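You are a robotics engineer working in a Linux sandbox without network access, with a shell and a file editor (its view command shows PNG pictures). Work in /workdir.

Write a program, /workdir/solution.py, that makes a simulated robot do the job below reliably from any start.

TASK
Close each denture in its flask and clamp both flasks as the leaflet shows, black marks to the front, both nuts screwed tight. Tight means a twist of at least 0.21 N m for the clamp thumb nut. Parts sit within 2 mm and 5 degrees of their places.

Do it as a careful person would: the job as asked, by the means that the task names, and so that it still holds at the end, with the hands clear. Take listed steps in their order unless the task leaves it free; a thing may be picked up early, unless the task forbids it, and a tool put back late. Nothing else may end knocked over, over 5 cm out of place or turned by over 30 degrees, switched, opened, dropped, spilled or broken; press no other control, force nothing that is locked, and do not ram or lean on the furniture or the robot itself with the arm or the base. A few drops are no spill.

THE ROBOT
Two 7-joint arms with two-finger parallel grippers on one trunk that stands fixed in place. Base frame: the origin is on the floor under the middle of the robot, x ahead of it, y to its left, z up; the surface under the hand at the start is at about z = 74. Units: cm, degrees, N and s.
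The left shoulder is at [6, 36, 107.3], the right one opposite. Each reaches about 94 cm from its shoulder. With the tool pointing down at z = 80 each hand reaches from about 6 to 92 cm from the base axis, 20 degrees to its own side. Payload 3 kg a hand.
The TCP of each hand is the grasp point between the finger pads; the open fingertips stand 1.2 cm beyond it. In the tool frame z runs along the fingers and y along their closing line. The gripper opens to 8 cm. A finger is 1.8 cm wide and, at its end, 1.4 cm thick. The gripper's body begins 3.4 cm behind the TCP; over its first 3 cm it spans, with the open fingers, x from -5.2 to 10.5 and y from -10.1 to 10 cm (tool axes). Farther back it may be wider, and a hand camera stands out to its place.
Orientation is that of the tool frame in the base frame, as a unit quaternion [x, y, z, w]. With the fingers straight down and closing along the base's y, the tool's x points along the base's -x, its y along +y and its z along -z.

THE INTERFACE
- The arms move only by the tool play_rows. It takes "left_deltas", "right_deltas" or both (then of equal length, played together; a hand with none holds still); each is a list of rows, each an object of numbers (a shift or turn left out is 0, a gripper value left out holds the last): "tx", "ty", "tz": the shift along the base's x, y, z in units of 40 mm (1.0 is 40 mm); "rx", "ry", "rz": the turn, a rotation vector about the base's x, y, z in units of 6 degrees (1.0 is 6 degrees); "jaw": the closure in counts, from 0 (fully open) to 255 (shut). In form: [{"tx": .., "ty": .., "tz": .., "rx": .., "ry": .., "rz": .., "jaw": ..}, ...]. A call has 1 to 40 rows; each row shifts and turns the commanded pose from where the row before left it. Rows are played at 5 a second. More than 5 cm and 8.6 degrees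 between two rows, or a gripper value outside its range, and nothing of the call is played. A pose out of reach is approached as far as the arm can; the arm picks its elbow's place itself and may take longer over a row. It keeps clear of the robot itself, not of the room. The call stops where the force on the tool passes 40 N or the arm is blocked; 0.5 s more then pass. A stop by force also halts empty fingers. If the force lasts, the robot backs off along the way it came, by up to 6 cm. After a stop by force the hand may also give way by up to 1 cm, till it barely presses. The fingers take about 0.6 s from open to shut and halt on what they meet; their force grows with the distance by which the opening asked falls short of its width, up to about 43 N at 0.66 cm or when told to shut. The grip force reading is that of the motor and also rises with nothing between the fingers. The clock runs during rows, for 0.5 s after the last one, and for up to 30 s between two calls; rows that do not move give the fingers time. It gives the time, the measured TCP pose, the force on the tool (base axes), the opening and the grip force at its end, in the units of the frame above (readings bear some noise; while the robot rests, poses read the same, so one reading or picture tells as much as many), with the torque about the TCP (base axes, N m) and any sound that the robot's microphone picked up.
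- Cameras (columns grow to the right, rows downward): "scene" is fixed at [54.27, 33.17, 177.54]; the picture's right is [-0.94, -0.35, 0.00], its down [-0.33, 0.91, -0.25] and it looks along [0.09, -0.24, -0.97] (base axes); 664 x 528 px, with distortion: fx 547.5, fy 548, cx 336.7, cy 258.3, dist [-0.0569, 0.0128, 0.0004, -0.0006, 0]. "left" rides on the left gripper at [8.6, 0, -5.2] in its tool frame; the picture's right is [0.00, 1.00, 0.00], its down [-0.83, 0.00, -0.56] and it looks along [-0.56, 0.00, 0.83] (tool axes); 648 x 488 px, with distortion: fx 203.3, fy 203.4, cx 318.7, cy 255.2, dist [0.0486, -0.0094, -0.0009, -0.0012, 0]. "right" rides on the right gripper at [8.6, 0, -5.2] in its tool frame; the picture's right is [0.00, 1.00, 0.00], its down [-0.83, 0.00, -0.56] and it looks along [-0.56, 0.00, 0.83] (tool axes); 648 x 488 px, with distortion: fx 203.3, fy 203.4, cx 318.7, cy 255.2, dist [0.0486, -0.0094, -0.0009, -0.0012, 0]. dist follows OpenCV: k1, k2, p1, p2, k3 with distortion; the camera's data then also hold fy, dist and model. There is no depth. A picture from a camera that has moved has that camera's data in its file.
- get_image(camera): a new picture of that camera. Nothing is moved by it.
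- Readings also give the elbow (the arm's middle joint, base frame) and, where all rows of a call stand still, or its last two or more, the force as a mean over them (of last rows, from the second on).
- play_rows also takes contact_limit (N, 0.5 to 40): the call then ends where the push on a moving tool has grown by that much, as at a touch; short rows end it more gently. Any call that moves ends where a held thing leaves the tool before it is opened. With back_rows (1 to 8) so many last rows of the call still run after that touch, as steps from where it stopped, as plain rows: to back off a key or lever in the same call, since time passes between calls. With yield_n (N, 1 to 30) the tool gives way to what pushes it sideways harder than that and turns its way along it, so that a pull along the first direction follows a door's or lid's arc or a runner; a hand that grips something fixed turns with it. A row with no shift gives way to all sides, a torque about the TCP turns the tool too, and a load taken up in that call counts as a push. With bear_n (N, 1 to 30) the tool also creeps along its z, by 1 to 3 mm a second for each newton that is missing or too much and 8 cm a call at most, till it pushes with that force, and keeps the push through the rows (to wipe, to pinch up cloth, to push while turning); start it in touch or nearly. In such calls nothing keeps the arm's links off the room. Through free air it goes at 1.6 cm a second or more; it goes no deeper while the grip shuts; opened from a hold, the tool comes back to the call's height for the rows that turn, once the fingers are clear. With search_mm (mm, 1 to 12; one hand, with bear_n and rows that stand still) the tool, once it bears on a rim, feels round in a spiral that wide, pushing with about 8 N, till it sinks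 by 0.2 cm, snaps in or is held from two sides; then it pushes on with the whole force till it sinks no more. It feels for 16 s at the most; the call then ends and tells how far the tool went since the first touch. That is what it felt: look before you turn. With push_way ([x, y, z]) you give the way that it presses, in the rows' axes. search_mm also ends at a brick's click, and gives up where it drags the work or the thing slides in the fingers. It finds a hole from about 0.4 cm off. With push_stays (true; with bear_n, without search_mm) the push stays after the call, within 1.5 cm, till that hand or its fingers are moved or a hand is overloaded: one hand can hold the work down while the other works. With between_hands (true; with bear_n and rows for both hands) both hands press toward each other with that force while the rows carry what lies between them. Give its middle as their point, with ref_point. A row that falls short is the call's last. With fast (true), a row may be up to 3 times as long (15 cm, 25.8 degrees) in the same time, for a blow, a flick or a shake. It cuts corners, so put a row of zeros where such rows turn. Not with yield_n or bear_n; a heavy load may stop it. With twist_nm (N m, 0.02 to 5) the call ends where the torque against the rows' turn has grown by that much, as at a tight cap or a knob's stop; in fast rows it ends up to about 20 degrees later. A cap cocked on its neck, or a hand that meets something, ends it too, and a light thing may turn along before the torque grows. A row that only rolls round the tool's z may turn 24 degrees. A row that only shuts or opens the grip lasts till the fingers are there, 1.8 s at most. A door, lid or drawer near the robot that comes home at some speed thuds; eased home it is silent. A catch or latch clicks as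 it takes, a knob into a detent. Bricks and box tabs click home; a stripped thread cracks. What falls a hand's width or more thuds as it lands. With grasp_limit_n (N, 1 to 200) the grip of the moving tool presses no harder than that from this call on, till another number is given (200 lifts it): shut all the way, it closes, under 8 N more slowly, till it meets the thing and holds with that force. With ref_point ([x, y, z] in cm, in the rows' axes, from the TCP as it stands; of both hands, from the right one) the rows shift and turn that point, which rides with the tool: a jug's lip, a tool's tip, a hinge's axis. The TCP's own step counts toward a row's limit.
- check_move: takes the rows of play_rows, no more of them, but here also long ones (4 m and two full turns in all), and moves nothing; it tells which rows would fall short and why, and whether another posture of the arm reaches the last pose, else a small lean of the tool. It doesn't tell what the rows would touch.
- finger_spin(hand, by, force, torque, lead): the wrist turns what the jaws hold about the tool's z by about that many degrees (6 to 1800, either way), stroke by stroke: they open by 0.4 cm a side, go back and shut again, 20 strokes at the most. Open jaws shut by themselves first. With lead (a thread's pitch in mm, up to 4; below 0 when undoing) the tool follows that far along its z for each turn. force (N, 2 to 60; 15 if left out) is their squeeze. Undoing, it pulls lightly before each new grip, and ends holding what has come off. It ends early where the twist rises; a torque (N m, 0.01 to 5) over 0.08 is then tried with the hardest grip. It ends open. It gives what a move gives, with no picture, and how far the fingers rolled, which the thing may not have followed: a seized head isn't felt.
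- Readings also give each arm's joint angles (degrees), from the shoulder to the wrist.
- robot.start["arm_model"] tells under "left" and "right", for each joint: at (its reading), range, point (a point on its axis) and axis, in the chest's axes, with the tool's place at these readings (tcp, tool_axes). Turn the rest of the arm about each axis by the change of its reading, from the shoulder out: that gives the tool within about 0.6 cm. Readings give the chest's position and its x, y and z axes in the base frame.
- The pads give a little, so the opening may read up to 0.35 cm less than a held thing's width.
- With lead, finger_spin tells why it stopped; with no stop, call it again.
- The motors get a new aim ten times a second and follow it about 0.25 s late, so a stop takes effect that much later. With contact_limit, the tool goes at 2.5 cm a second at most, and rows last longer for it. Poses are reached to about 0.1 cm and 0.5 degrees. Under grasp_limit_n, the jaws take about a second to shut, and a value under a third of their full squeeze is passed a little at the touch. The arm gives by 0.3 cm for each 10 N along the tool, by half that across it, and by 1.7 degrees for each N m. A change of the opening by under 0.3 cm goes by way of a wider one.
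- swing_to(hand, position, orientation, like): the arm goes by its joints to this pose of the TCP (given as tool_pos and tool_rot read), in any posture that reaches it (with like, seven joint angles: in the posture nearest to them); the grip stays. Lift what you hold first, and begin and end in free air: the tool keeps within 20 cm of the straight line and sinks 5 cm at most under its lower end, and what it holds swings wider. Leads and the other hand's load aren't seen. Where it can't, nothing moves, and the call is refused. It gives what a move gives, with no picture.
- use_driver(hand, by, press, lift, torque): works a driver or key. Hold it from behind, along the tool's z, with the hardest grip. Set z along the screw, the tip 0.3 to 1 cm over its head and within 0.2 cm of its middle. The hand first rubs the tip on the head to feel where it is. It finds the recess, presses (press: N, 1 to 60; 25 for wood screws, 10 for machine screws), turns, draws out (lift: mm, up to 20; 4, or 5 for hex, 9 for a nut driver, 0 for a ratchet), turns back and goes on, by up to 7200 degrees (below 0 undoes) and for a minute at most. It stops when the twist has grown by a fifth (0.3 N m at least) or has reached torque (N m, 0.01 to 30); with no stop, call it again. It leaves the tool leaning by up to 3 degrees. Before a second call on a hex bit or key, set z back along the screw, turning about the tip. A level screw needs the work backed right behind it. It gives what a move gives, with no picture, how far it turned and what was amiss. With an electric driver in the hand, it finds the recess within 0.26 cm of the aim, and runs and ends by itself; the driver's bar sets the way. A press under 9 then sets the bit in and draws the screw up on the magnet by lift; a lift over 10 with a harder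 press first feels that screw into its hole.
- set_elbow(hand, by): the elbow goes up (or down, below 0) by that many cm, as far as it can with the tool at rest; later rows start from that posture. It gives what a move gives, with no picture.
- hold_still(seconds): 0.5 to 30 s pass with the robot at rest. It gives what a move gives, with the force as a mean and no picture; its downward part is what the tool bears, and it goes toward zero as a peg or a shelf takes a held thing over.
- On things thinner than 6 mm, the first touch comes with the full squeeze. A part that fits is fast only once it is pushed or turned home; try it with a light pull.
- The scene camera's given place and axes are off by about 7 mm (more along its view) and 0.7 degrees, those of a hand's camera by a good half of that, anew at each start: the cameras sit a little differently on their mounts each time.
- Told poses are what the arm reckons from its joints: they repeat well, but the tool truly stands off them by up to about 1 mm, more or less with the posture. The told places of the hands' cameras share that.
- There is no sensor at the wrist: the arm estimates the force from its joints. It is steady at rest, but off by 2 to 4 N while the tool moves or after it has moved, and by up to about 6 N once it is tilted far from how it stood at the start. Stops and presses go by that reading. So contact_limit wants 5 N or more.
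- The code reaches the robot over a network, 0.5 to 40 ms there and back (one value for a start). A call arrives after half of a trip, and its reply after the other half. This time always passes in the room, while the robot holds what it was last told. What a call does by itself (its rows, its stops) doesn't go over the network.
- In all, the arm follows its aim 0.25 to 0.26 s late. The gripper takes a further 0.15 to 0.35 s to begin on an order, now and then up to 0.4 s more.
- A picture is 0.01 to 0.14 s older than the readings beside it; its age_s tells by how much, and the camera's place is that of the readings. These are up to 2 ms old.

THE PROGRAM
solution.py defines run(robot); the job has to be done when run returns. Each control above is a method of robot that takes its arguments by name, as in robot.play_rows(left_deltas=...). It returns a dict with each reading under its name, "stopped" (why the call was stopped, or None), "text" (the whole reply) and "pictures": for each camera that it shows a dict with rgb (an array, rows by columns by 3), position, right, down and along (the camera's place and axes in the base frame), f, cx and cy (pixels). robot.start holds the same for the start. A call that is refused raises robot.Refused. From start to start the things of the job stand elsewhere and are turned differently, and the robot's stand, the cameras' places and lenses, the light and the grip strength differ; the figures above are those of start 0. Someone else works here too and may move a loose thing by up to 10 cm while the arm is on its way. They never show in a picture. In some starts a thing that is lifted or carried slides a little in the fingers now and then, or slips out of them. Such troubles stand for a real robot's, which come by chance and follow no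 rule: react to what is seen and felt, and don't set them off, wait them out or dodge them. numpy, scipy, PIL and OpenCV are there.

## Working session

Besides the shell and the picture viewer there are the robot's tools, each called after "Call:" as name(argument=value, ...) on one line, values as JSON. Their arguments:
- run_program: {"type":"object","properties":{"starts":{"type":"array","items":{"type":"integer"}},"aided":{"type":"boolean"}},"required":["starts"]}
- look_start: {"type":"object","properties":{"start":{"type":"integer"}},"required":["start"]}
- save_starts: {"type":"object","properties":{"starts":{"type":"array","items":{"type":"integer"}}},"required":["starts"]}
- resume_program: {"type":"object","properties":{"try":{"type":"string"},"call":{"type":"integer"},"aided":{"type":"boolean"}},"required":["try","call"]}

Start 0 reads:
time_s: 0.0
left_tool_pos: [50.87, 21.63, 106.62]
left_tool_rot: [0.001, 1.0, 0.0, 0.0]
left_contact_force: [0.0, 0.0, 0.0]
left_moment: [0.0, 0.0, 0.0]
left_width: 8.0
left_grip_force: 0.1
left_joint angles: [10.8, -12.8, 6.7, 133.6, 1.7, 59.1, 16.4]
left_elbow: [6.81, 34.9, 139.9]
right_tool_pos: [54.2, -15.1, 102.13]
right_tool_rot: [0.0, 1.0, 0.0, 0.0]
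right_contact_force: [0.0, 0.0, 0.0]
right_moment: [0.0, 0.0, 0.0]
right_width: 8.0
right_grip_force: 0.0
right_joint angles: [17.0, -0.5, 6.4, 126.9, 0.1, 53.7, 23.4]
right_elbow: [13.32, -32.79, 139.0]
chest position: [0.01, -0.01, 107.28]
chest axes: [[1.0, -0.0004, 0.0], [0.0004, 1.0, 0.0], [0.0, 0.0, 1.0]]
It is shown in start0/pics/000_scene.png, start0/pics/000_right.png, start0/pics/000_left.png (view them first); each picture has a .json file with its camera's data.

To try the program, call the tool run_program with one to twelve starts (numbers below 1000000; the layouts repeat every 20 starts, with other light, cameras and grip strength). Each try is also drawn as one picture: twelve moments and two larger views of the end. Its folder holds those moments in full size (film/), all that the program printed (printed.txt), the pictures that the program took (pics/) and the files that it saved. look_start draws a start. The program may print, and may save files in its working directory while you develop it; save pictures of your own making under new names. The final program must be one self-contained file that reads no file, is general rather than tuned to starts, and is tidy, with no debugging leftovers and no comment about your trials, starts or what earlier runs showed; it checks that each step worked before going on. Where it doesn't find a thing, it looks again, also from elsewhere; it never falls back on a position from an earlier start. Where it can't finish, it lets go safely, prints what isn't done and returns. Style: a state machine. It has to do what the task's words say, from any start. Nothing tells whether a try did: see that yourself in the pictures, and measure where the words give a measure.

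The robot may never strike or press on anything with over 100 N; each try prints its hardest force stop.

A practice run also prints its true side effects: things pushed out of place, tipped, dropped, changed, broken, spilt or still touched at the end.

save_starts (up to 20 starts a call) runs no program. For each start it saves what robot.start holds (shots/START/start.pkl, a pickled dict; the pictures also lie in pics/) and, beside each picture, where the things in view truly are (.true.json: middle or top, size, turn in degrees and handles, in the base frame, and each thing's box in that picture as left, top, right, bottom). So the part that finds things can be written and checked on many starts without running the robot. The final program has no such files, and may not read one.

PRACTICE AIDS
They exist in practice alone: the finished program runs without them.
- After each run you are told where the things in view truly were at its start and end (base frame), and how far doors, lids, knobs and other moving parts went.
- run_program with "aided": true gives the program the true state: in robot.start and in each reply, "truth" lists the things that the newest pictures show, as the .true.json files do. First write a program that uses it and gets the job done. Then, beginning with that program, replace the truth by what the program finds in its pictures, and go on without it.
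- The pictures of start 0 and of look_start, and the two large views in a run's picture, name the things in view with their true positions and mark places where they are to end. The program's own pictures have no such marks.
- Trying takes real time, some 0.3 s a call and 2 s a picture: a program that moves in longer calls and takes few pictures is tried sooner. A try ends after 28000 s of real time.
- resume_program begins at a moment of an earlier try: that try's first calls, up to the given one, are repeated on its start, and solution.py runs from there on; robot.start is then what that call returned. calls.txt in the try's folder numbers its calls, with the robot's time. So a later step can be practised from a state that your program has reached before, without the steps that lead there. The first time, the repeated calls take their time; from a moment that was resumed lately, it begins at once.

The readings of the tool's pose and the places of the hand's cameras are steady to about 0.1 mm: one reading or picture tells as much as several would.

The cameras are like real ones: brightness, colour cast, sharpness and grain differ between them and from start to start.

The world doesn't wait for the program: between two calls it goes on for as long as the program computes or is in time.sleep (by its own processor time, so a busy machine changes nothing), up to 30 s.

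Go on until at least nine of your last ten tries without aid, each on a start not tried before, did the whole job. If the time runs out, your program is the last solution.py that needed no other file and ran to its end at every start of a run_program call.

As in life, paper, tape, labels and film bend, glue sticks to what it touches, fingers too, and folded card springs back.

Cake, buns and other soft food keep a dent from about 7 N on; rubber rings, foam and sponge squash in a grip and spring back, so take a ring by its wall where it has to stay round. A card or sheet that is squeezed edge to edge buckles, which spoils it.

```bash
cd /workdir; ls -laR . | head -50; cat start0/pics/*.json; nproc; python3 -V
```

```text
.:
total 16
drwxr-xr-x  4 agent agent 4096 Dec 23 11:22 .
drwxr-xr-x 22 root  root  4096 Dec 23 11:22 ..
drwxr-xr-x  2 agent agent 4096 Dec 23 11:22 pics
drwxr-xr-x  3 agent agent 4096 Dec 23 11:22 start0

./pics:
total 8
drwxr-xr-x 2 agent agent 4096 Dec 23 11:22 .
drwxr-xr-x 4 agent agent 4096 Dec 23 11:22 ..

./start0:
total 12
drwxr-xr-x 3 agent agent 4096 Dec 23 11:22 .
drwxr-xr-x 4 agent agent 4096 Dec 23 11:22 ..
drwxr-xr-x 2 agent agent 4096 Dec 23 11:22 pics

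./start0/pics:
total 1340
drwxr-xr-x 2 agent agent   4096 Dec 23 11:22 .
drwxr-xr-x 3 agent agent   4096 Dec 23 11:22 ..
-rw-r--r-- 1 agent agent    268 Jan  1  1970 000_left.json
-rw-r--r-- 1 agent agent 366989 Jan  1  1970 000_left.png
-rw-r--r-- 1 agent agent    271 Jan  1  1970 000_right.json
-rw-r--r-- 1 agent agent 432864 Jan  1  1970 000_right.png
-rw-r--r-- 1 agent agent    276 Jan  1  1970 000_scene.json
-rw-r--r-- 1 agent agent 548142 Jan  1  1970 000_scene.png
{"position": [42.15, 21.62, 111.79], "right": [0.0002, 1.0, 0.0001], "down": [0.826, -0.0003, 0.5637], "along": [0.5637, 0.0, -0.826], "f": 203.3, "cx": 318.7, "cy": 255.2, "fy": 203.4, "dist": [0.0486, -0.0094, -0.0009, -0.0012, 0], "model": "radial", "age_s": 0.027}{"position": [45.62, -15.2, 107.3], "right": [-0.0004, 1.0, 0.0004], "down": [0.8266, 0.0001, 0.5627], "along": [0.5627, 0.0006, -0.8266], "f": 203.3, "cx": 318.7, "cy": 255.2, "fy": 203.4, "dist": [0.0486, -0.0094, -0.0009, -0.0012, 0], "model": "radial", "age_s": 0.03}{"position": [54.27, 33.17, 177.54], "right": [-0.9384, -0.3454, 0.0], "down": [-0.3344, 0.9085, -0.2505], "along": [0.0865, -0.2351, -0.9681], "f": 547.5, "cx": 336.7, "cy": 258.3, "fy": 548.0, "dist": [-0.0569, 0.0128, 0.0004, -0.0006, 0], "model": "radial", "age_s": 0.082}2
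Python 3.13.15
```

View /workdir/start0/pics/000_scene.png

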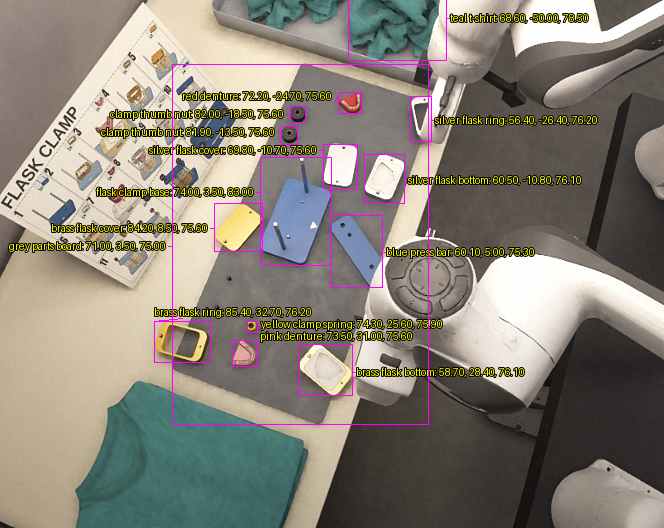

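View /workdir/start0/pics/000_right.png

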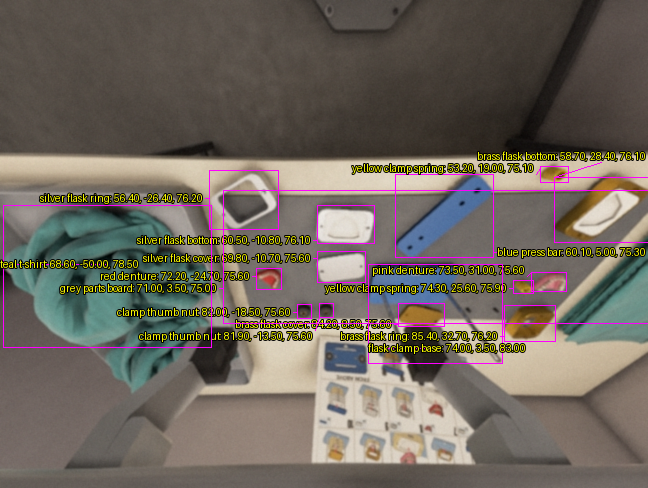

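View /workdir/start0/pics/000_left.png

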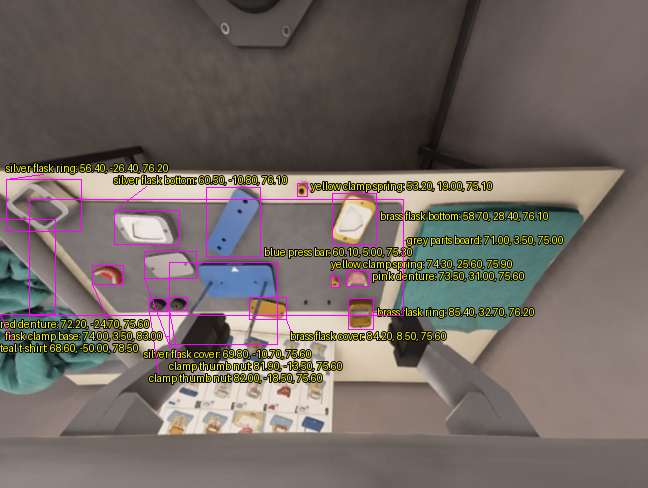

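Call:
save_starts(starts=[0,1,2,3,4,5,6,7,8,9,10,11,12,13,14,15,16,17,18,19])

```text
shots/0: start.pkl, pics/000_scene.true.json, pics/000_right.true.json, pics/000_left.true.json
shots/1: start.pkl, pics/000_scene.true.json, pics/000_right.true.json, pics/000_left.true.json
shots/2: start.pkl, pics/000_scene.true.json, pics/000_right.true.json, pics/000_left.true.json
shots/3: start.pkl, pics/000_scene.true.json, pics/000_right.true.json, pics/000_left.true.json
shots/4: start.pkl, pics/000_scene.true.json, pics/000_right.true.json, pics/000_left.true.json
shots/5: start.pkl, pics/000_scene.true.json, pics/000_right.true.json, pics/000_left.true.json
shots/6: start.pkl, pics/000_scene.true.json, pics/000_right.true.json, pics/000_left.true.json
shots/7: start.pkl, pics/000_scene.true.json, pics/000_right.true.json, pics/000_left.true.json
shots/8: start.pkl, pics/000_scene.true.json, pics/000_right.true.json, pics/000_left.true.json
shots/9: start.pkl, pics/000_scene.true.json, pics/000_right.true.json, pics/000_left.true.json
shots/10: start.pkl, pics/000_scene.true.json, pics/000_right.true.json, pics/000_left.true.json
shots/11: start.pkl, pics/000_scene.true.json, pics/000_right.true.json, pics/000_left.true.json
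shots/12: start.pkl, pics/000_scene.true.json, pics/000_right.true.json, pics/000_left.true.json
shots/13: start.pkl, pics/000_scene.true.json, pics/000_right.true.json, pics/000_left.true.json
shots/14: start.pkl, pics/000_scene.true.json, pics/000_right.true.json, pics/000_left.true.json
shots/15: start.pkl, pics/000_scene.true.json, pics/000_right.true.json, pics/000_left.true.json
shots/16: start.pkl, pics/000_scene.true.json, pics/000_right.true.json, pics/000_left.true.json
shots/17: start.pkl, pics/000_scene.true.json, pics/000_right.true.json, pics/000_left.true.json
shots/18: start.pkl, pics/000_scene.true.json, pics/000_right.true.json, pics/000_left.true.json
shots/19: start.pkl, pics/000_scene.true.json, pics/000_right.true.json, pics/000_left.true.json
```

Call:
look_start(start=1)

```text
time_s: 0.0
left_tool_pos: [56.37, 40.1, 100.5]
left_tool_rot: [0.0, 1.0, 0.0, 0.0]
left_contact_force: [0.0, 0.0, 0.0]
left_moment: [0.0, 0.0, 0.0]
left_width: 7.99
left_grip_force: 0.0
left_joint angles: [-5.4, -2.5, 0.7, 132.0, 0.0, 50.5, -4.7]
left_elbow: [12.82, 36.5, 139.2]
right_tool_pos: [61.41, -20.35, 108.24]
right_tool_rot: [0.0, 1.0, 0.0, 0.0]
right_contact_force: [0.0, 0.0, 0.0]
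right_moment: [0.0, 0.0, 0.0]
right_width: 7.99
right_grip_force: 0.0
right_joint angles: [11.1, 4.4, 4.8, 111.4, -0.4, 64.3, 16.1]
right_elbow: [16.3, -33.3, 138.22]
chest position: [-0.02, -0.01, 107.31]
chest axes: [[1.0, 0.0, 0.0], [0.0, 1.0, 0.0], [0.0, 0.0, 1.0]]
pictures: runs/002_start1/pics/000_scene.png, runs/002_start1/pics/000_right.png, runs/002_start1/pics/000_left.png
```

```bash
cd /workdir; cat shots/0/pics/000_scene.true.json; echo; python3 -c "
import pickle
d=pickle.load(open('shots/0/start.pkl','rb'))
for k,v in d.items():
    if k=='pictures':
        for c,p in v.items(): print(c,{a:(b if a!='rgb' else b.shape) for a,b in p.items()})
    else: print(k,':',v)
"; ls shots/0/pics; pip list 2>/dev/null
```

```text
{"time_s": 0.0, "things": [{"name": "brass flask bottom", "centre": [58.7, 28.4, 76.1], "size": [9.0, 5.8, 2.6], "yaw": 161.0, "tilt": 0, "foot_top_z": [74.8, 77.4], "box": [299, 344, 352, 395]}, {"name": "pink denture", "centre": [73.5, 31.0, 75.6], "size": [5.2, 4.0, 1.6], "yaw": -90.0, "tilt": 0, "foot_top_z": [74.8, 76.4], "box": [232, 340, 256, 366]}, {"name": "brass flask ring", "centre": [85.4, 32.7, 76.2], "size": [9.0, 5.8, 2.8], "yaw": -175.0, "tilt": 0, "foot_top_z": [74.8, 77.6], "box": [154, 321, 210, 362]}, {"name": "brass flask cover", "centre": [84.2, 8.5, 75.6], "size": [9.0, 5.8, 1.6], "yaw": -108.0, "tilt": 0, "foot_top_z": [74.8, 76.4], "box": [214, 203, 262, 251]}, {"name": "silver flask bottom", "centre": [60.5, -10.8, 76.1], "size": [9.0, 5.8, 2.6], "yaw": -93.0, "tilt": 0, "foot_top_z": [74.8, 77.4], "box": [364, 154, 404, 203]}, {"name": "red denture", "centre": [72.2, -24.7, 75.6], "size": [5.2, 4.0, 1.6], "yaw": -136.0, "tilt": 0, "foot_top_z": [74.8, 76.4], "box": [338, 92, 361, 113]}, {"name": "silver flask ring",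 "centre": [56.4, -26.4, 76.2], "size": [9.0, 5.8, 2.8], "yaw": -62.0, "tilt": 0, "foot_top_z": [74.8, 77.6], "box": [410, 96, 431, 141]}, {"name": "silver flask cover", "centre": [69.8, -10.7, 75.6], "size": [9.0, 5.8, 1.6], "yaw": 100.0, "tilt": 0, "foot_top_z": [74.8, 76.4], "box": [323, 144, 357, 188]}, {"name": "blue press bar", "centre": [60.1, 5.0, 75.3], "size": [15.2, 4.8, 1.0], "yaw": -37.0, "tilt": 0, "foot_top_z": [74.8, 75.8], "box": [331, 215, 382, 287]}, {"name": "yellow clamp spring", "centre": [53.2, 19.0, 75.1], "size": [1.8, 1.8, 2.2], "yaw": 129.0, "tilt": 0, "foot_top_z": [74.0, 76.2]}, {"name": "yellow clamp spring", "centre": [74.3, 25.6, 75.9], "size": [1.8, 1.8, 2.2], "yaw": -111.0, "tilt": 0, "foot_top_z": [74.8, 77.0], "box": [247, 321, 257, 332]}, {"name": "clamp thumb nut", "centre": [81.9, -13.5, 75.6], "size": [3.2, 3.2, 1.6], "yaw": -172.0, "tilt": 0, "foot_top_z": [74.8, 76.4], "box": [281, 126, 297, 144]}, {"name": "clamp thumb nut", "centre": [82.0, -18.5, 75.6], "size": [3.2, 3.2, 1.6], "yaw": -90.0, "tilt": 0, "foot_top_z": [74.8, 76.4], "box": [290, 106, 305, 122]}, {"name": "grey parts board", "centre": [71.0, 3.5, 75.0], "size": [69.0, 30.0, 2.0], "yaw": -90.0, "tilt": 0, "foot_top_z": [74.0, 76.0], "box": [172, 64, 428, 424]}, {"name": "flask clamp base", "centre": [74.0, 3.5, 83.0], "size": [16.0, 9.6, 16.5], "yaw": -90.0, "tilt": 0, "foot_top_z": [74.8, 91.3], "box": [260, 157, 331, 265]}, {"name": "teal t-shirt", "centre": [68.6, -50.0, 78.5], "corners": [[68.4, -64.1, 74.6], [80.5, -50.5, 75.1], [72.8, -36.0, 75.6], [57.3, -48.6, 77.3]], "top_z": 88.5, "own_corners": [[73.0, -36.4, 74.6], [70.4, -50.0, 74.5], [60.9, -41.4, 74.7], [76.5, -43.0, 74.5]], "lies_open": 0.13, "neck": [67.7, -64.0, 75.3], "box": [348, -19, 446, 60]}]}
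stopped : None
text : time_s: 0.0
left_tool_pos: [50.87, 21.63, 106.62]
left_tool_rot: [0.001, 1.0, 0.0, 0.0]
left_contact_force: [0.0, 0.0, 0.0]
left_moment: [0.0, 0.0, 0.0]
left_width: 8.0
left_grip_force: 0.1
left_joint angles: [10.8, -12.8, 6.7, 133.6, 1.7, 59.1, 16.4]
left_elbow: [6.81, 34.9, 139.9]
right_tool_pos: [54.2, -15.1, 102.13]
right_tool_rot: [0.0, 1.0, 0.0, 0.0]
right_contact_force: [0.0, 0.0, 0.0]
right_moment: [0.0, 0.0, 0.0]
right_width: 8.0
right_grip_force: 0.0
right_joint angles: [17.0, -0.5, 6.4, 126.9, 0.1, 53.7, 23.4]
right_elbow: [13.32, -32.79, 139.0]
chest position: [0.01, -0.01, 107.28]
chest axes: [[1.0, -0.0004, 0.0], [0.0004, 1.0, 0.0], [0.0, 0.0, 1.0]]
time_s : 0.0
left_tool_pos : [50.87, 21.63, 106.62]
left_tool_rot : [0.001, 1.0, 0.0, 0.0]
left_contact_force : [0.0, 0.0, 0.0]
left_moment : [0.0, 0.0, 0.0]
left_width : 8.0
left_grip_force : 0.1
left_joint angles : [10.8, -12.8, 6.7, 133.6, 1.7, 59.1, 16.4]
left_elbow : [6.81, 34.9, 139.9]
right_tool_pos : [54.2, -15.1, 102.13]
right_tool_rot : [0.0, 1.0, 0.0, 0.0]
right_contact_force : [0.0, 0.0, 0.0]
right_moment : [0.0, 0.0, 0.0]
right_width : 8.0
right_grip_force : 0.0
right_joint angles : [17.0, -0.5, 6.4, 126.9, 0.1, 53.7, 23.4]
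right_elbow : [13.32, -32.79, 139.0]
chest position : [0.01, -0.01, 107.28]
chest axes : [[1.0, -0.0004, 0.0], [0.0004, 1.0, 0.0], [0.0, 0.0, 1.0]]
scene {'position': array([ 54.27,  33.17, 177.54]), 'right': array([-0.9384, -0.3454,  0.    ]), 'down': array([-0.3344,  0.9085, -0.2505]), 'along': array([ 0.0865, -0.2351, -0.9681]), 'f': 547.5, 'cx': 336.7, 'cy': 258.3, 'fy': 548.0, 'dist': array([-0.0569,  0.0128,  0.0004, -0.0006,  0.    ]), 'model': 'radial', 'age_s': 0.082, 'rgb': (528, 664, 3)}
right {'position': array([ 45.62, -15.2 , 107.3 ]), 'right': array([-4.e-04,  1.e+00,  4.e-04]), 'down': array([8.266e-01, 1.000e-04, 5.627e-01]), 'along': array([ 5.627e-01,  6.000e-04, -8.266e-01]), 'f': 203.3, 'cx': 318.7, 'cy': 255.2, 'fy': 203.4, 'dist': array([ 0.0486, -0.0094, -0.0009, -0.0012,  0.    ]), 'model': 'radial', 'age_s': 0.03, 'rgb': (488, 648, 3)}
left {'position': array([ 42.15,  21.62, 111.79]), 'right': array([2.e-04, 1.e+00, 1.e-04]), 'down': array([ 8.260e-01, -3.000e-04,  5.637e-01]), 'along': array([ 0.5637,  0.    , -0.826 ]), 'f': 203.3, 'cx': 318.7, 'cy': 255.2, 'fy': 203.4, 'dist': array([ 0.0486, -0.0094, -0.0009, -0.0012,  0.    ]), 'model': 'radial', 'age_s': 0.027, 'rgb': (488, 648, 3)}
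arm_model : {'left': {'at': [10.76, -12.81, 6.68, 133.61, 1.71, 59.1, 16.36], 'range': [[-164.0, 164.0], [-99.0, 99.0], [-164.0, 164.0], [6.0, 174.0], [-164.0, 164.0], [-33.0, 179.0], [-209.0, 119.0]], 'point': [[6.0, 36.0, 0.0], [6.0, 36.0, 0.0], [-0.89, 37.31, 30.81], [6.79, 34.87, 32.63], [42.39, 24.14, 20.01], [42.39, 24.14, 20.01], [50.84, 21.65, 9.31]], 'axis': [[0.0, 0.0, -1.0], [0.1867, 0.9824, 0.0], [0.2179, -0.0414, -0.9751], [0.2969, 0.9546, 0.0258], [-0.8235, 0.2423, 0.5131], [0.2823, 0.9593, 0.0002], [-0.0006, 0.0, 1.0]], 'slides': [False, False, False, False, False, False, False], 'tcp': [50.85, 21.66, -0.69], 'tool_axes': [[-1.0, 0.0007, -0.0005], [0.0007, 1.0, 0.0], [0.0006, 0.0, -1.0]]}, 'right': {'at': [17.02, -0.54, 6.42, 126.89, 0.11, 53.67, 23.36], 'range': [[-164.0, 164.0], [-99.0, 99.0], [-164.0, 164.0], [6.0, 174.0], [-164.0, 164.0], [-33.0, 179.0], [-209.0, 119.0]], 'point': [[6.0, -36.0, 0.0], [6.0, -36.0, 0.0], [5.72, -36.09, 31.6], [13.29, -32.81, 31.68], [46.15, -18.57, 15.55], [46.15, -18.57, 15.55], [54.22, -15.08, 4.85]], 'axis': [[0.0, 0.0, 1.0], [-0.2926, 0.9562, 0.0], [-0.009, -0.0027, 1.0], [-0.3978, 0.9175, -0.001], [0.7391, 0.3198, -0.5928], [-0.3967, 0.918, 0.0006], [-0.0007, 0.0003, -1.0]], 'slides': [False, False, False, False, False, False, False], 'tcp': [54.22, -15.08, -5.15], 'tool_axes': [[-1.0, -0.0002, 0.0007], [-0.0002, 1.0, 0.0003], [-0.0007, 0.0003, -1.0]]}}
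000_left.json
000_left.png
000_left.true.json
000_right.json
000_right.png
000_right.true.json
000_scene.json
000_scene.png
000_scene.true.json
```

View /workdir/runs/002_start1/pics/000_scene.png

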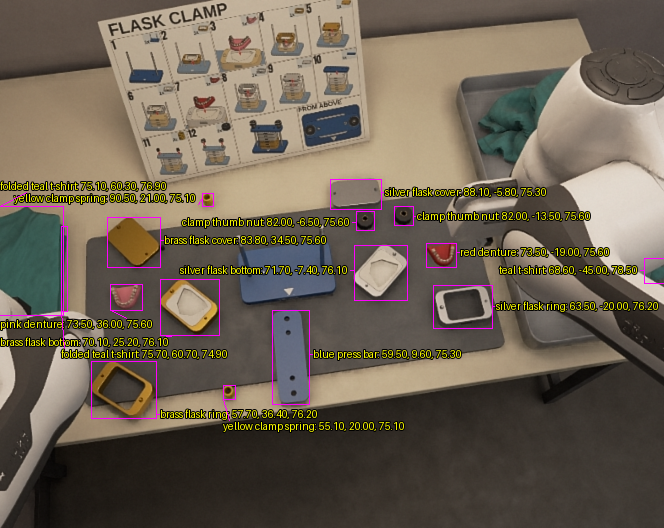

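```bash
cd /workdir; mkdir -p tmp; cat > tmp/m.py <<'E'
import pickle,json,numpy as np,cv2
ims=[]
for s in range(20):
    d=pickle.load(open(f'shots/{s}/start.pkl','rb'))
    p=d['pictures']['scene']
    print(s,p['position'],p['along'],p['f'],p['rgb'].shape,d['pictures']['left']['f'],d['pictures']['right']['f'],d['pictures']['left']['rgb'].shape,d['pictures']['left']['model'],d['left_tool_pos'],d['right_tool_pos'],d['chest position'])
    im=cv2.resize(p['rgb'][:,:,::-1],(664,528)).copy()
    cv2.putText(im,str(s),(10,30),0,1,(0,0,255),2)
    ims.append(im)
for k in range(2):
    a=ims[k*9:k*9+9]
    cv2.imwrite(f'tmp/m{k}.png',np.vstack([np.hstack(a[i*3:i*3+3]) for i in range(3)]))
E
python3 tmp/m.py; python3 -c "import numpy,scipy,cv2;print(numpy.__version__,scipy.__version__,cv2.__version__)"; python3 -c "import matplotlib" ; free -g
```

```text
0 [ 54.27  33.17 177.54] [ 0.0865 -0.2351 -0.9681] 547.5 (528, 664, 3) 203.3 203.3 (488, 648, 3) radial [50.87, 21.63, 106.62] [54.2, -15.1, 102.13] [0.01, -0.01, 107.28]
1 [ 32.96   7.84 173.45] [ 0.4046 -0.0577 -0.9127] 619.6 (528, 664, 3) 203.3 203.3 (488, 648, 3) radial [56.37, 40.1, 100.5] [61.41, -20.35, 108.24] [-0.02, -0.01, 107.31]
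2 [ 52.54 -16.52 178.18] [ 0.1281  0.1852 -0.9743] 512.4 (528, 664, 3) 203.3 203.3 (488, 648, 3) radial [63.81, 16.42, 104.95] [47.87, -20.12, 106.34] [0.0, -0.0, 107.3]
3 [ 46.98  -0.66 174.14] [ 0.2145 -0.0435 -0.9758] 567.8 (528, 664, 3) 203.3 203.3 (488, 648, 3) radial [60.54, 16.21, 109.02] [59.26, -27.82, 108.2] [-0.01, -0.01, 107.31]
4 [ 49.26  22.58 181.3 ] [ 0.1839 -0.1831 -0.9657] 649.8 (528, 664, 3) 203.3 203.3 (488, 648, 3) radial [46.76, 28.67, 101.15] [54.37, -12.46, 106.74] [0.01, -0.0, 107.33]
5 [ 39.11 -11.57 177.72] [ 0.274   0.2616 -0.9255] 595.0 (528, 664, 3) 203.3 203.3 (488, 648, 3) radial [59.57, 25.2, 100.73] [53.31, -20.47, 104.98] [-0.01, -0.0, 107.28]
6 [ 49.55  28.11 175.93] [ 0.1753 -0.2641 -0.9484] 527.0 (528, 664, 3) 203.3 203.3 (488, 648, 3) radial [53.69, 37.44, 107.86] [54.18, -12.48, 109.14] [0.01, 0.01, 107.3]
7 [ 40.55   7.43 175.51] [ 0.2394 -0.1195 -0.9635] 487.4 (528, 664, 3) 203.3 203.3 (488, 648, 3) radial [56.28, 25.15, 101.45] [62.66, -27.28, 100.1] [0.01, 0.01, 107.29]
8 [ 51.38  13.86 180.86] [ 0.1763 -0.1714 -0.9693] 504.3 (528, 664, 3) 203.3 203.3 (488, 648, 3) radial [59.15, 23.51, 99.7] [52.79, -22.93, 106.48] [0.01, -0.01, 107.3]
9 [ 48.79 -72.05 138.83] [ 0.1418  0.7996 -0.5835] 582.0 (528, 664, 3) 203.3 203.3 (488, 648, 3) radial [54.67, 22.35, 102.48] [58.19, -24.97, 108.47] [0.01, -0.0, 107.31]
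10 [ 53.74  -2.17 176.09] [ 0.1801 -0.0456 -0.9826] 596.0 (528, 664, 3) 203.3 203.3 (488, 648, 3) radial [52.54, 19.4, 100.84] [59.37, -35.33, 99.63] [-0.0, -0.01, 107.3]
11 [ 54.68 -15.66 174.91] [ 0.1564  0.2367 -0.9589] 568.7 (528, 664, 3) 203.3 203.3 (488, 648, 3) radial [62.61, 20.93, 99.91] [60.19, -28.61, 107.27] [-0.0, -0.01, 107.28]
12 [ 53.72 -11.58 177.17] [ 0.2044  0.0583 -0.9771] 676.7 (528, 664, 3) 203.3 203.3 (488, 648, 3) radial [63.3, 22.72, 105.57] [54.8, -30.53, 105.69] [-0.02, 0.0, 107.32]
13 [ 49.07  31.63 178.32] [ 0.1461 -0.3121 -0.9388] 595.0 (528, 664, 3) 203.3 203.3 (488, 648, 3) radial [48.71, 27.56, 104.07] [65.86, -19.41, 106.03] [0.0, 0.0, 107.31]
14 [ 58.38  40.24 172.49] [ 0.0531 -0.3329 -0.9415] 561.4 (528, 664, 3) 203.3 203.3 (488, 648, 3) radial [55.89, 18.9, 100.64] [49.5, -22.45, 100.59] [0.02, 0.02, 107.28]
15 [ 57.92  26.61 174.72] [ 0.0539 -0.2356 -0.9703] 574.9 (528, 664, 3) 203.3 203.3 (488, 648, 3) radial [48.99, 24.5, 110.27] [56.26, -18.53, 104.97] [-0.0, 0.0, 107.29]
16 [ 46.98 -34.83 215.4 ] [ 0.1422  0.2613 -0.9547] 676.7 (528, 664, 3) 203.3 203.3 (488, 648, 3) radial [50.69, 22.47, 108.57] [61.18, -24.24, 100.45] [-0.01, -0.01, 107.31]
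17 [ 54.03 -35.16 174.18] [ 0.1435  0.3003 -0.943 ] 433.5 (528, 664, 3) 203.3 203.3 (488, 648, 3) radial [48.15, 19.84, 108.36] [50.81, -21.92, 106.56] [0.0, -0.01, 107.3]
18 [ 43.96 -35.49 204.11] [ 0.1449  0.2758 -0.9502] 676.7 (528, 664, 3) 203.3 203.3 (488, 648, 3) radial [51.38, 27.14, 109.33] [47.43, -20.72, 105.28] [0.01, -0.02, 107.3]
19 [ 51.18   0.74 177.88] [ 0.2408 -0.0167 -0.9704] 676.7 (528, 664, 3) 203.3 203.3 (488, 648, 3) radial [56.23, 20.14, 103.97] [62.98, -27.69, 103.0] [0.0, 0.01, 107.32]
2.3.5 1.16.1 4.12.0
               total        used        free      shared  buff/cache   available
Mem:               3           0           3           0           0           3
Swap:              0           0           0Traceback (most recent call last):
  File "<string>", line 1, in <module>
    import matplotlib
ModuleNotFoundError: No module named 'matplotlib'
```

View /workdir/tmp/m0.png

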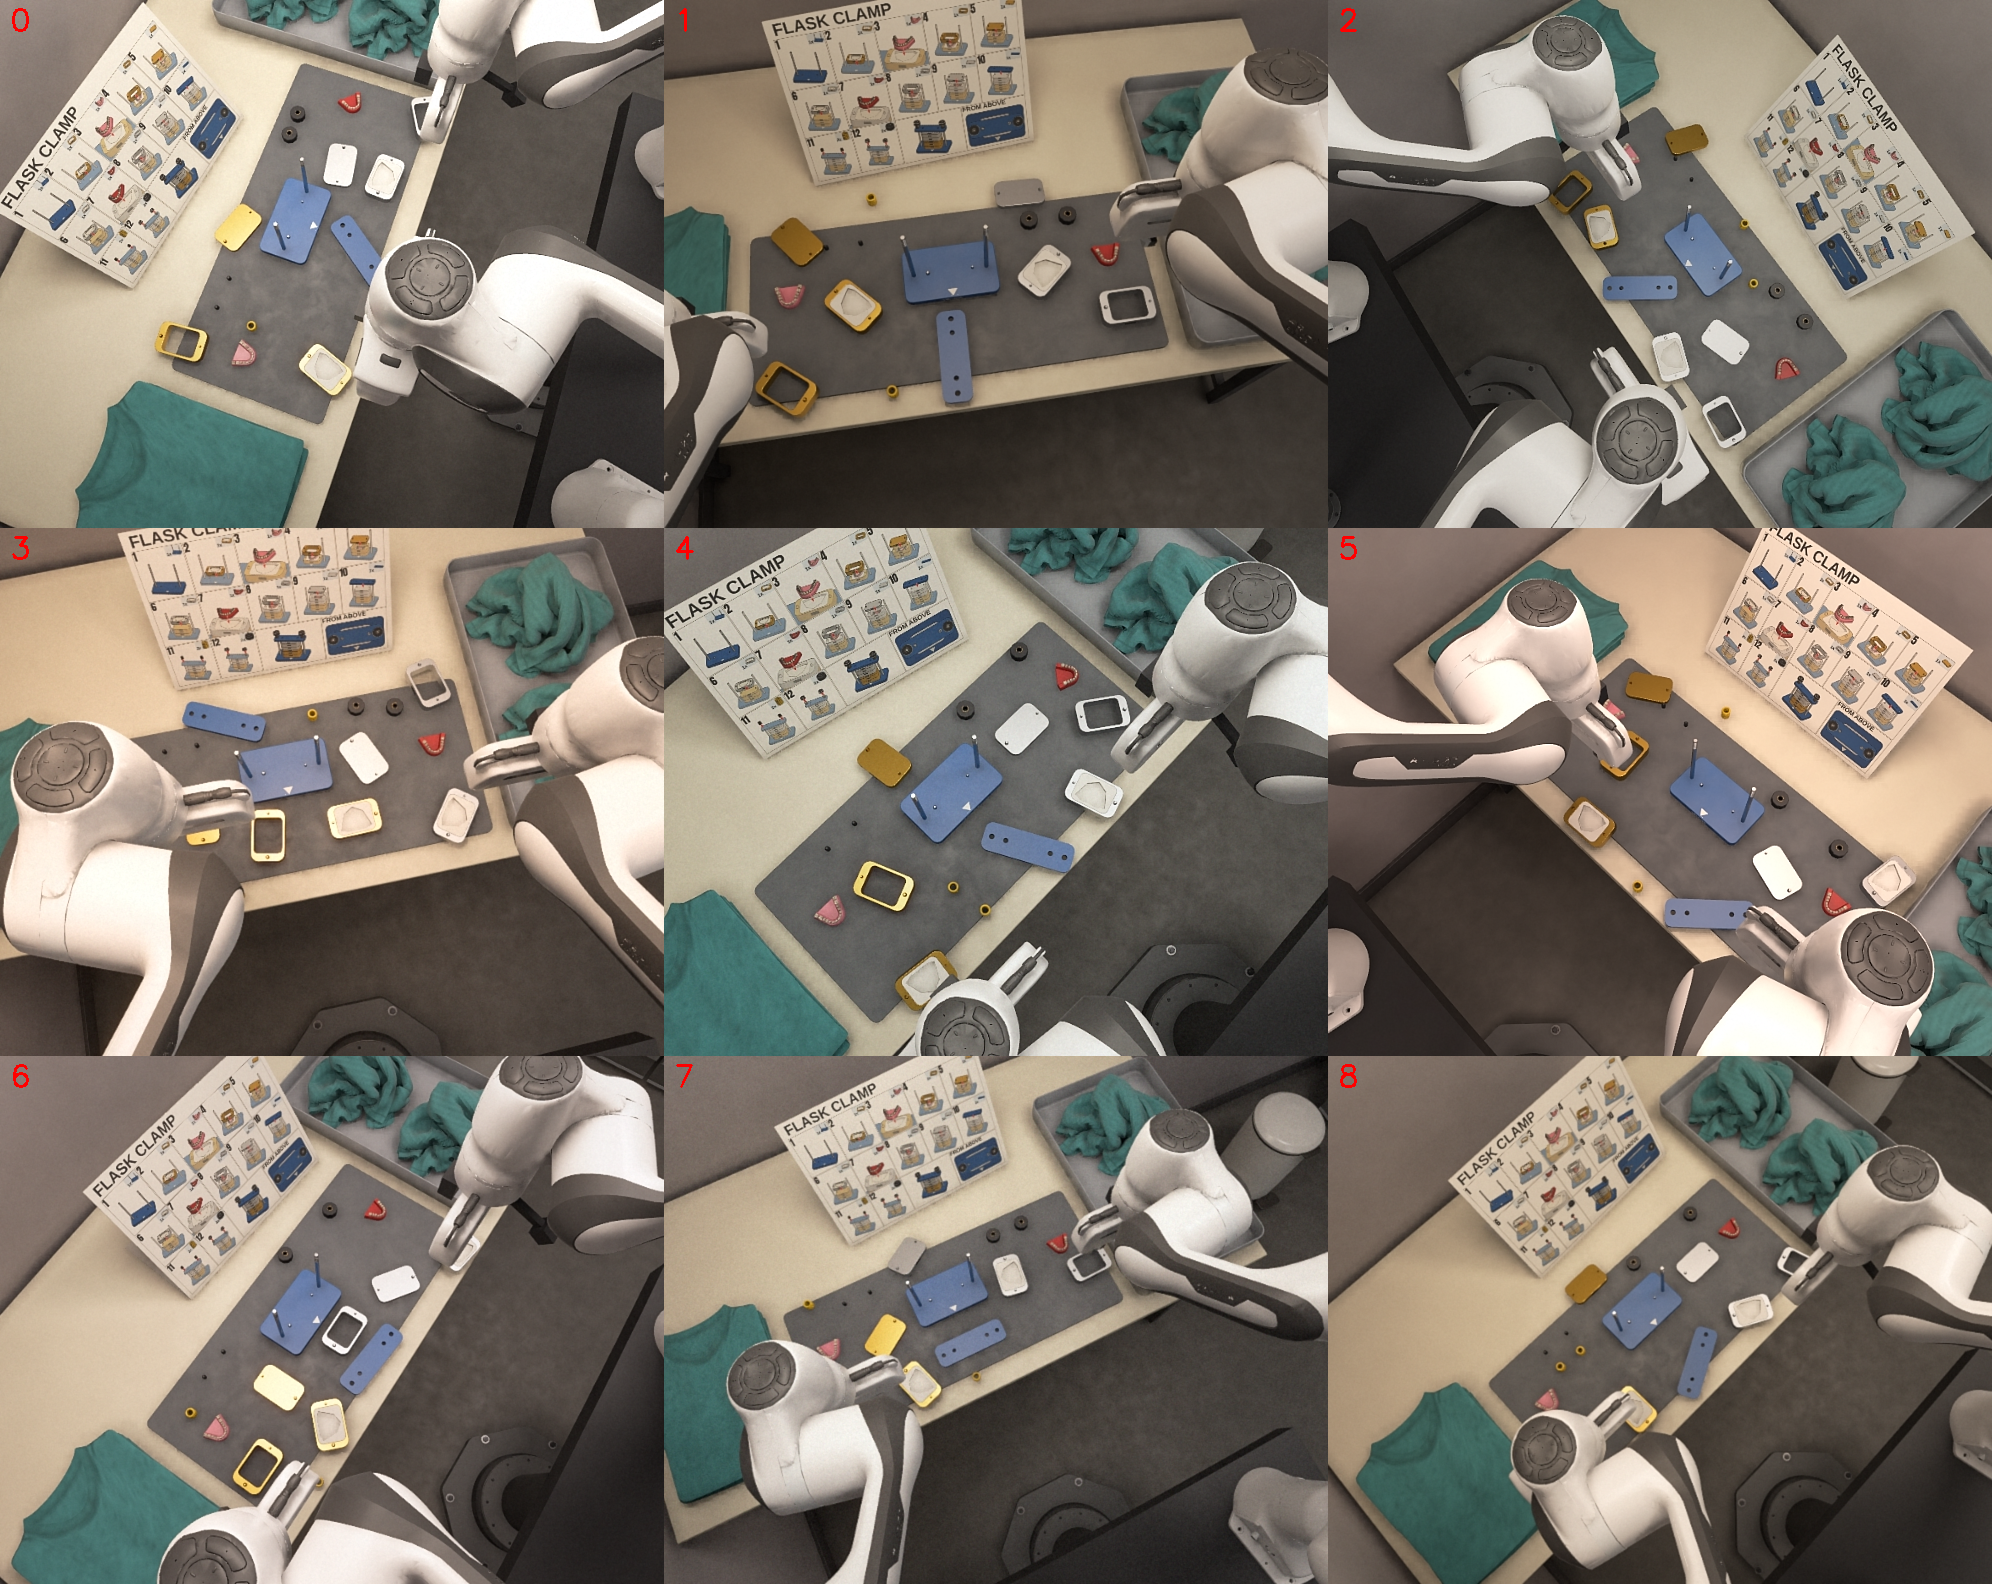

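```bash
cd /workdir; cat > tmp/t.py <<'E'
import json,collections
T=collections.defaultdict(list)
for s in range(20):
    seen={}
    for c in ('scene','left','right'):
        for t in json.load(open(f'shots/{s}/pics/000_{c}.true.json'))['things']:
            seen[(t['name'],tuple(t['centre']))]=t
    for (n,_),t in seen.items():
        T[n].append((s,t))
for n,l in T.items():
    if 'shirt' in n: continue
    print(n,l[0][1].get('size'))
    print('  '+' | '.join(f"{s}:{t['centre'][0]:.0f},{t['centre'][1]:.0f},{t.get('foot_top_z',[0])[0]},y{t.get('yaw',0):.0f}"+(f",T{t['tilt']}" if t.get('tilt') else '') for s,t in l))
E
python3 tmp/t.py
```

```text
brass flask bottom [9.0, 5.8, 2.6]
  0:59,28,74.8,y161 | 1:70,25,74.8,y-137 | 2:60,15,74.8,y70 | 3:63,-7,74.8,y91 | 4:55,32,74.0,y-98,T12 | 5:55,22,74.0,y-87,T12 | 6:57,19,74.8,y-45 | 7:59,17,74.8,y-161 | 8:60,14,74.8,y2 | 9:75,20,74.8,y-80 | 10:65,16,74.8,y179 | 11:83,-1,74.8,y92 | 12:86,-5,74.8,y98 | 13:56,26,74.0,y-15,T9 | 14:77,27,74.8,y31 | 15:64,20,74.8,y-90 | 16:59,25,74.8,y4 | 17:84,3,74.8,y-101 | 18:59,20,74.8,y-14 | 19:60,22,74.8,y-7
pink denture [5.2, 4.0, 1.6]
  0:74,31,74.8,y-90 | 1:74,36,74.8,y-90 | 2:74,26,74.8,y-90 | 3:73,33,74.8,y-145 | 4:74,36,74.8,y-90 | 5:74,36,74.8,y-90 | 6:74,31,74.8,y-90 | 7:74,31,74.8,y-90 | 8:74,26,74.8,y-90 | 9:74,31,74.8,y-90 | 10:74,26,74.8,y-90 | 11:74,31,74.8,y-90 | 12:74,21,74.8,y-90 | 13:74,36,74.8,y-90 | 14:74,36,74.8,y-90 | 15:74,30,74.8,y111 | 16:75,30,74.8,y111 | 17:76,24,74.8,y128 | 18:74,31,74.8,y-90 | 19:72,32,74.8,y-34
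brass flask ring [9.0, 5.8, 2.8]
  0:85,33,74.8,y-175 | 1:58,36,74.8,y52 | 2:59,26,74.8,y12 | 3:63,8,74.8,y-11 | 4:71,27,74.8,y22 | 5:69,27,74.8,y-175 | 6:64,32,74.8,y-90 | 7:59,33,74.8,y6 | 8:64,27,74.8,y-90 | 9:90,31,74.0,y-8,T6 | 10:57,27,74.8,y70 | 11:56,29,73.9,y17,T10 | 12:57,12,74.8,y0 | 13:82,38,74.8,y83 | 14:64,37,74.8,y-90 | 15:61,31,74.8,y11 | 16:84,8,74.8,y78 | 17:78,14,74.8,y-90 | 18:60,32,74.8,y95 | 19:81,32,74.8,y82
brass flask cover [9.0, 5.8, 1.6]
  0:84,8,74.8,y-108 | 1:84,34,74.8,y-141 | 2:87,22,74.0,y166,T9 | 3:68,20,74.8,y-4 | 4:86,13,74.0,y-174,T10 | 5:83,34,74.8,y121 | 6:69,18,74.8,y0 | 7:71,19,74.8,y125 | 8:87,3,74.0,y-89,T11 | 9:57,32,74.8,y-91 | 10:76,16,74.8,y70 | 11:62,18,74.8,y117 | 12:71,9,74.8,y-60 | 13:74,25,74.8,y-90 | 14:76,-7,74.8,y-86 | 15:74,20,74.8,y-90 | 16:74,20,74.8,y-90 | 17:66,14,74.8,y-116 | 18:74,20,74.8,y-90 | 19:74,20,74.8,y-90
silver flask bottom [9.0, 5.8, 2.6]
  0:60,-11,74.8,y-93 | 1:72,-7,74.8,y131 | 2:56,-15,74.8,y-110 | 3:60,-24,74.8,y-37 | 4:57,-8,74.8,y17 | 5:83,-24,74.8,y-11 | 6:55,-26,74.0,y81,T10 | 7:72,-11,74.8,y171 | 8:58,-18,74.8,y-118 | 9:65,-13,74.8,y72 | 10:60,-19,74.8,y109 | 11:56,-16,74.0,y91,T15 | 12:57,-23,74.8,y13 | 13:63,12,74.8,y82 | 14:61,12,74.8,y83 | 15:58,-12,74.8,y99 | 16:60,-12,74.8,y-131 | 17:62,-4,74.8,y-13 | 18:54,4,74.0,y87,T11 | 19:63,-9,74.8,y-99
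red denture [5.2, 4.0, 1.6]
  0:72,-25,74.8,y-136 | 1:74,-19,74.8,y-90 | 2:74,-30,74.8,y158 | 3:74,-24,74.8,y-90 | 4:75,-21,74.8,y-40 | 5:74,-19,74.8,y-90 | 6:74,-24,74.8,y-90 | 7:74,-24,74.8,y-90 | 8:74,-29,74.8,y-90 | 9:74,-24,74.8,y-90 | 10:74,-31,74.8,y9 | 11:74,-24,74.8,y-90 | 12:73,-36,74.8,y95 | 13:74,-19,74.8,y-90 | 14:74,-19,74.8,y-90 | 15:74,-24,74.8,y-90 | 16:74,-24,74.8,y-90 | 17:74,-29,74.8,y-90 | 18:74,-22,74.8,y-10 | 19:74,-24,74.8,y-90
silver flask ring [9.0, 5.8, 2.8]
  0:56,-26,74.8,y-62 | 1:64,-20,74.8,y-90 | 2:58,-31,74.8,y82 | 3:85,-26,74.8,y-167 | 4:65,-19,74.8,y54 | 5:64,-22,74.8,y-32 | 6:65,2,74.8,y-89 | 7:66,-27,74.8,y-88 | 8:57,-33,74.8,y-163 | 9:55,-20,73.9,y103,T11 | 10:64,-30,74.8,y-90 | 11:64,-25,74.8,y-90 | 12:65,-33,74.8,y-93 | 13:58,-22,74.8,y63 | 14:56,-17,74.8,y39 | 15:56,-23,74.8,y179 | 16:56,-28,74.0,y-82,T13 | 17:61,-32,74.8,y88 | 18:83,-26,74.8,y-3 | 19:83,-28,74.8,y-1
silver flask cover [9.0, 5.8, 1.6]
  0:70,-11,74.8,y100 | 1:88,-6,74.0,y88,T9 | 2:67,-19,74.8,y108 | 3:74,-11,74.8,y-157 | 4:74,-8,74.8,y-90 | 5:71,-8,74.8,y72 | 6:62,-12,74.8,y55 | 7:86,8,73.9,y-54,T10 | 8:74,-18,74.8,y-90 | 9:74,-13,74.8,y-90 | 10:73,-20,74.8,y-93 | 11:86,13,74.8,y125 | 12:74,-23,74.8,y-90 | 13:74,-8,74.8,y-90 | 14:87,14,73.9,y113,T9 | 15:74,-13,74.8,y-90 | 16:72,-14,74.8,y-108 | 17:71,-17,74.8,y-60 | 18:56,-28,74.8,y2 | 19:62,-27,74.8,y-152
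blue press bar [15.2, 4.8, 1.0]
  0:60,5,74.8,y-37 | 1:60,10,74.8,y178 | 2:59,0,74.8,y146 | 3:86,13,74.8,y65 | 4:58,6,74.8,y28 | 5:58,-4,74.8,y131 | 6:57,4,74.8,y-95 | 7:62,4,74.8,y-90 | 8:58,-2,74.8,y118 | 9:59,11,74.8,y14 | 10:60,-2,74.8,y171 | 11:59,-1,74.8,y18 | 12:62,20,74.8,y-1 | 13:54,7,74.0,y-94,T11 | 14:54,-1,74.0,y89 | 15:62,4,74.8,y-90 | 16:60,4,74.8,y-7 | 17:55,12,74.0,y83,T11 | 18:61,-16,74.8,y-38 | 19:62,6,74.8,y95
yellow clamp spring [1.8, 1.8, 2.2]
  0:53,19,74.0,y129 | 0:74,26,74.8,y-111 | 1:90,21,74.0,y-144 | 1:55,20,74.0,y68 | 2:79,-12,74.8,y-109 | 2:85,-1,74.8,y-157 | 3:83,-3,74.8,y-136 | 3:54,15,74.0,y-136 | 4:56,18,74.8,y119 | 4:62,19,74.8,y-84 | 5:53,8,74.0,y139 | 5:89,20,74.0,y63 | 6:53,28,74.0,y105 | 6:80,31,74.8,y96 | 7:55,5,74.0,y-40 | 7:85,32,74.8,y-172 | 8:77,19,74.8,y50 | 8:77,14,74.8,y142 | 9:81,-2,74.8,y-65 | 9:83,6,74.8,y-8 | 10:84,-11,74.8,y-179 | 10:90,-8,74.0,y84 | 11:80,29,74.8,y-147 | 11:83,33,74.8,y-123 | 12:78,19,74.8,y86 | 12:82,20,74.8,y34 | 13:84,0,74.8,y100 | 13:94,34,74.0,y-7 | 14:65,-6,74.8,y129 | 14:88,3,74.0,y-134 | 15:58,25,74.8,y173 | 15:88,17,74.0,y-15 | 16:89,24,74.0,y-96 | 16:65,34,74.8,y130 | 17:82,27,74.8,y17 | 17:89,11,74.0,y-103 | 18:84,-2,74.8,y33 | 18:86,18,74.8,y-153 | 19:89,16,74.0,y57 | 19:82,20,74.8,y-170
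clamp thumb nut [3.2, 3.2, 1.6]
  0:82,-14,74.8,y-172 | 0:82,-18,74.8,y-90 | 1:82,-6,74.8,y-90 | 1:82,-14,74.8,y-90 | 2:82,-16,74.8,y-90 | 2:83,-25,74.8,y126 | 3:84,-12,74.8,y-33 | 3:82,-18,74.8,y-90 | 4:83,-4,74.8,y120 | 4:84,-18,74.8,y167 | 5:82,0,74.8,y176 | 5:82,-14,74.8,y-90 | 6:84,-5,74.8,y20 | 6:82,-18,74.8,y-90 | 7:82,-12,74.8,y-90 | 7:82,-18,74.8,y-90 | 8:83,-8,74.8,y-96 | 8:83,-25,74.8,y-86 | 9:82,-12,74.8,y-90 | 9:82,-18,74.8,y-90 | 10:84,-20,74.8,y-15 | 10:82,-26,74.8,y-135 | 11:83,-11,74.8,y46 | 11:82,-18,74.8,y-90 | 12:82,-19,74.8,y26 | 12:82,-28,74.8,y-90 | 13:81,-5,74.8,y66 | 13:82,-14,74.8,y-90 | 14:84,-6,74.8,y79 | 14:82,-16,74.8,y-146 | 15:80,-8,74.8,y-175 | 15:80,-19,74.8,y-92 | 16:83,-6,74.8,y68 | 16:84,-18,74.8,y166 | 17:83,-14,74.8,y-165 | 17:83,-26,74.8,y175 | 18:83,-13,74.8,y-103 | 18:82,-18,74.8,y-90 | 19:82,-13,74.8,y141 | 19:81,-22,74.8,y-117
grey parts board [69.0, 30.0, 2.0]
  0:71,4,74.0,y-90 | 2:71,-2,74.0,y-90 | 3:71,4,74.0,y-90 | 4:71,8,74.0,y-90 | 5:71,8,74.0,y-90 | 6:71,4,74.0,y-90 | 7:71,4,74.0,y-90 | 8:71,-2,74.0,y-90 | 9:71,4,74.0,y-90 | 10:71,-2,74.0,y-90 | 11:71,4,74.0,y-90 | 13:71,8,74.0,y-90 | 14:71,8,74.0,y-90 | 15:71,4,74.0,y-90 | 16:71,4,74.0,y-90 | 17:71,-2,74.0,y-90 | 19:71,4,74.0,y-90
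flask clamp base [16.0, 9.6, 16.5]
  0:74,4,74.8,y-90 | 2:74,-2,74.8,y-90 | 3:74,4,74.8,y-90 | 4:74,8,74.8,y-90 | 5:74,8,74.8,y-90 | 6:74,4,74.8,y-90 | 7:74,4,74.8,y-90 | 8:74,-2,74.8,y-90 | 9:74,4,74.8,y-90 | 11:74,4,74.8,y-90 | 13:74,8,74.8,y-90 | 14:74,8,74.8,y-90 | 15:74,4,74.8,y-90 | 16:74,4,74.8,y-90 | 17:74,-2,74.8,y-90 | 19:74,4,74.8,y-90
grey laundry basket [32.0, 54.0, 5.0]
  10:82,-55,74.0,y-90
```

```bash
cd /workdir; cat > tmp/tri.py <<'E'
import pickle,numpy as np,cv2
def ray(p,u,v):
    K=np.array([[p['f'],0,p['cx']],[0,p['fy'],p['cy']],[0,0,1]])
    x,y=cv2.undistortPoints(np.array([[[u,v]]],float),K,p['dist'])[0,0]
    return p['position'],p['right']*x+p['down']*y+p['along']
d=pickle.load(open('shots/7/start.pkl','rb'))['pictures']['scene']
e=pickle.load(open('shots/0/start.pkl','rb'))['pictures']['scene']
def tri(a,b):
    A=np.zeros((3,3));B=np.zeros(3)
    for o,r in (a,b):
        r=r/np.linalg.norm(r);M=np.eye(3)-np.outer(r,r);A+=M;B+=M@o
    return np.linalg.solve(A,B)
print(tri(ray(d,831-664,1243-1056),ray(e,132,290)))
print(tri(ray(d,1012-664,1173-1056),ray(e,245,115)))
print(tri(ray(d,775-664,1123-1056),ray(e,-8,212)))
E
python3 tmp/tri.py
cat > lib0.py <<'E'
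import numpy as np, cv2, pickle, time
from scipy.spatial.transform import Rotation as Rot
DOWN = Rot.from_quat([0,1,0,0])
def tool(yaw=0., pitch=0.):
    return Rot.from_euler('z',yaw,degrees=True)*Rot.from_euler('y',-pitch,degrees=True)*DOWN
class Bot:
    def __init__(s, robot):
        s.r=robot; s.last=robot.start; s.n=0; s.jaw={'left':0,'right':0}
    def pose(s,h):
        return np.array(s.last[h+'_tool_pos'],float), Rot.from_quat(s.last[h+'_tool_rot'])
    def rows(s,h,p,R=None,step=4.,ang=8.,jaw=None):
        p0,R0=s.pose(h)
        d=np.array(p,float)-p0
        rv=np.zeros(3) if R is None else (R*R0.inv()).as_rotvec(degrees=True)
        n=int(max(1,np.ceil(np.linalg.norm(d)/step),np.ceil(np.linalg.norm(rv)/ang)))
        row=dict(zip(('tx','ty','tz','rx','ry','rz'),map(float,[*(d/n/4),*(rv/n/6)])))
        if jaw is not None: row['jaw']=jaw
        return [dict(row) for _ in range(n)]
    def play(s,h,rows,**k):
        for i in range(0,len(rows),40):
            s.last=s.r.play_rows(**{h+'_deltas':rows[i:i+40]},**k)
            if s.last['stopped']:
                print('STOP',s.last['stopped']); break
        return s.last
    def move(s,h,p,R=None,step=4.,jaw=None,**k):
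        return s.play(h,s.rows(h,p,R,step,jaw=jaw),**k)
    def snap(s,c,name):
        r=s.r.get_image(camera=c)
        pic=dict(r['pictures'][c])
        pic['truth']=r.get('truth')
        pic['read']={k:v for k,v in s.last.items() if k not in('pictures','text','truth','arm_model')}
        pickle.dump(pic,open(f'{name}.pkl','wb'))
        return pic
E
cat lib0.py > solution.py; cat >> solution.py <<'E'
def run(robot):
    b=Bot(robot)
    print(robot.start.keys())
    r=b.move('right',[50,-35,105],tool())
    print(r['text']); print(r.keys(), r['pictures'].keys())
    r=b.move('left',[75,12,110],tool(0,25))
    print(r['text'])
    r=robot.get_image(camera='left'); print(r['text']); print(r.keys()); print(r.get('truth'))
    b.snap('left','l0')
    for i,p in enumerate([[88,22,108],[88,10,108],[88,-1,108],[88,-1,98],[88,10,98],[88,22,98]]):
        r=b.move('left',p,tool(0,30))
        print(p,r['left_tool_pos'],r['left_tool_rot'],r['time_s'])
        b.snap('left',f'l{i+1}')
E
```

```text
[109.54246207  25.70249315  51.29928956]
[101.00687765 -24.93616209  58.23869304]
[132.44070002  22.93390977  75.63352007]
```

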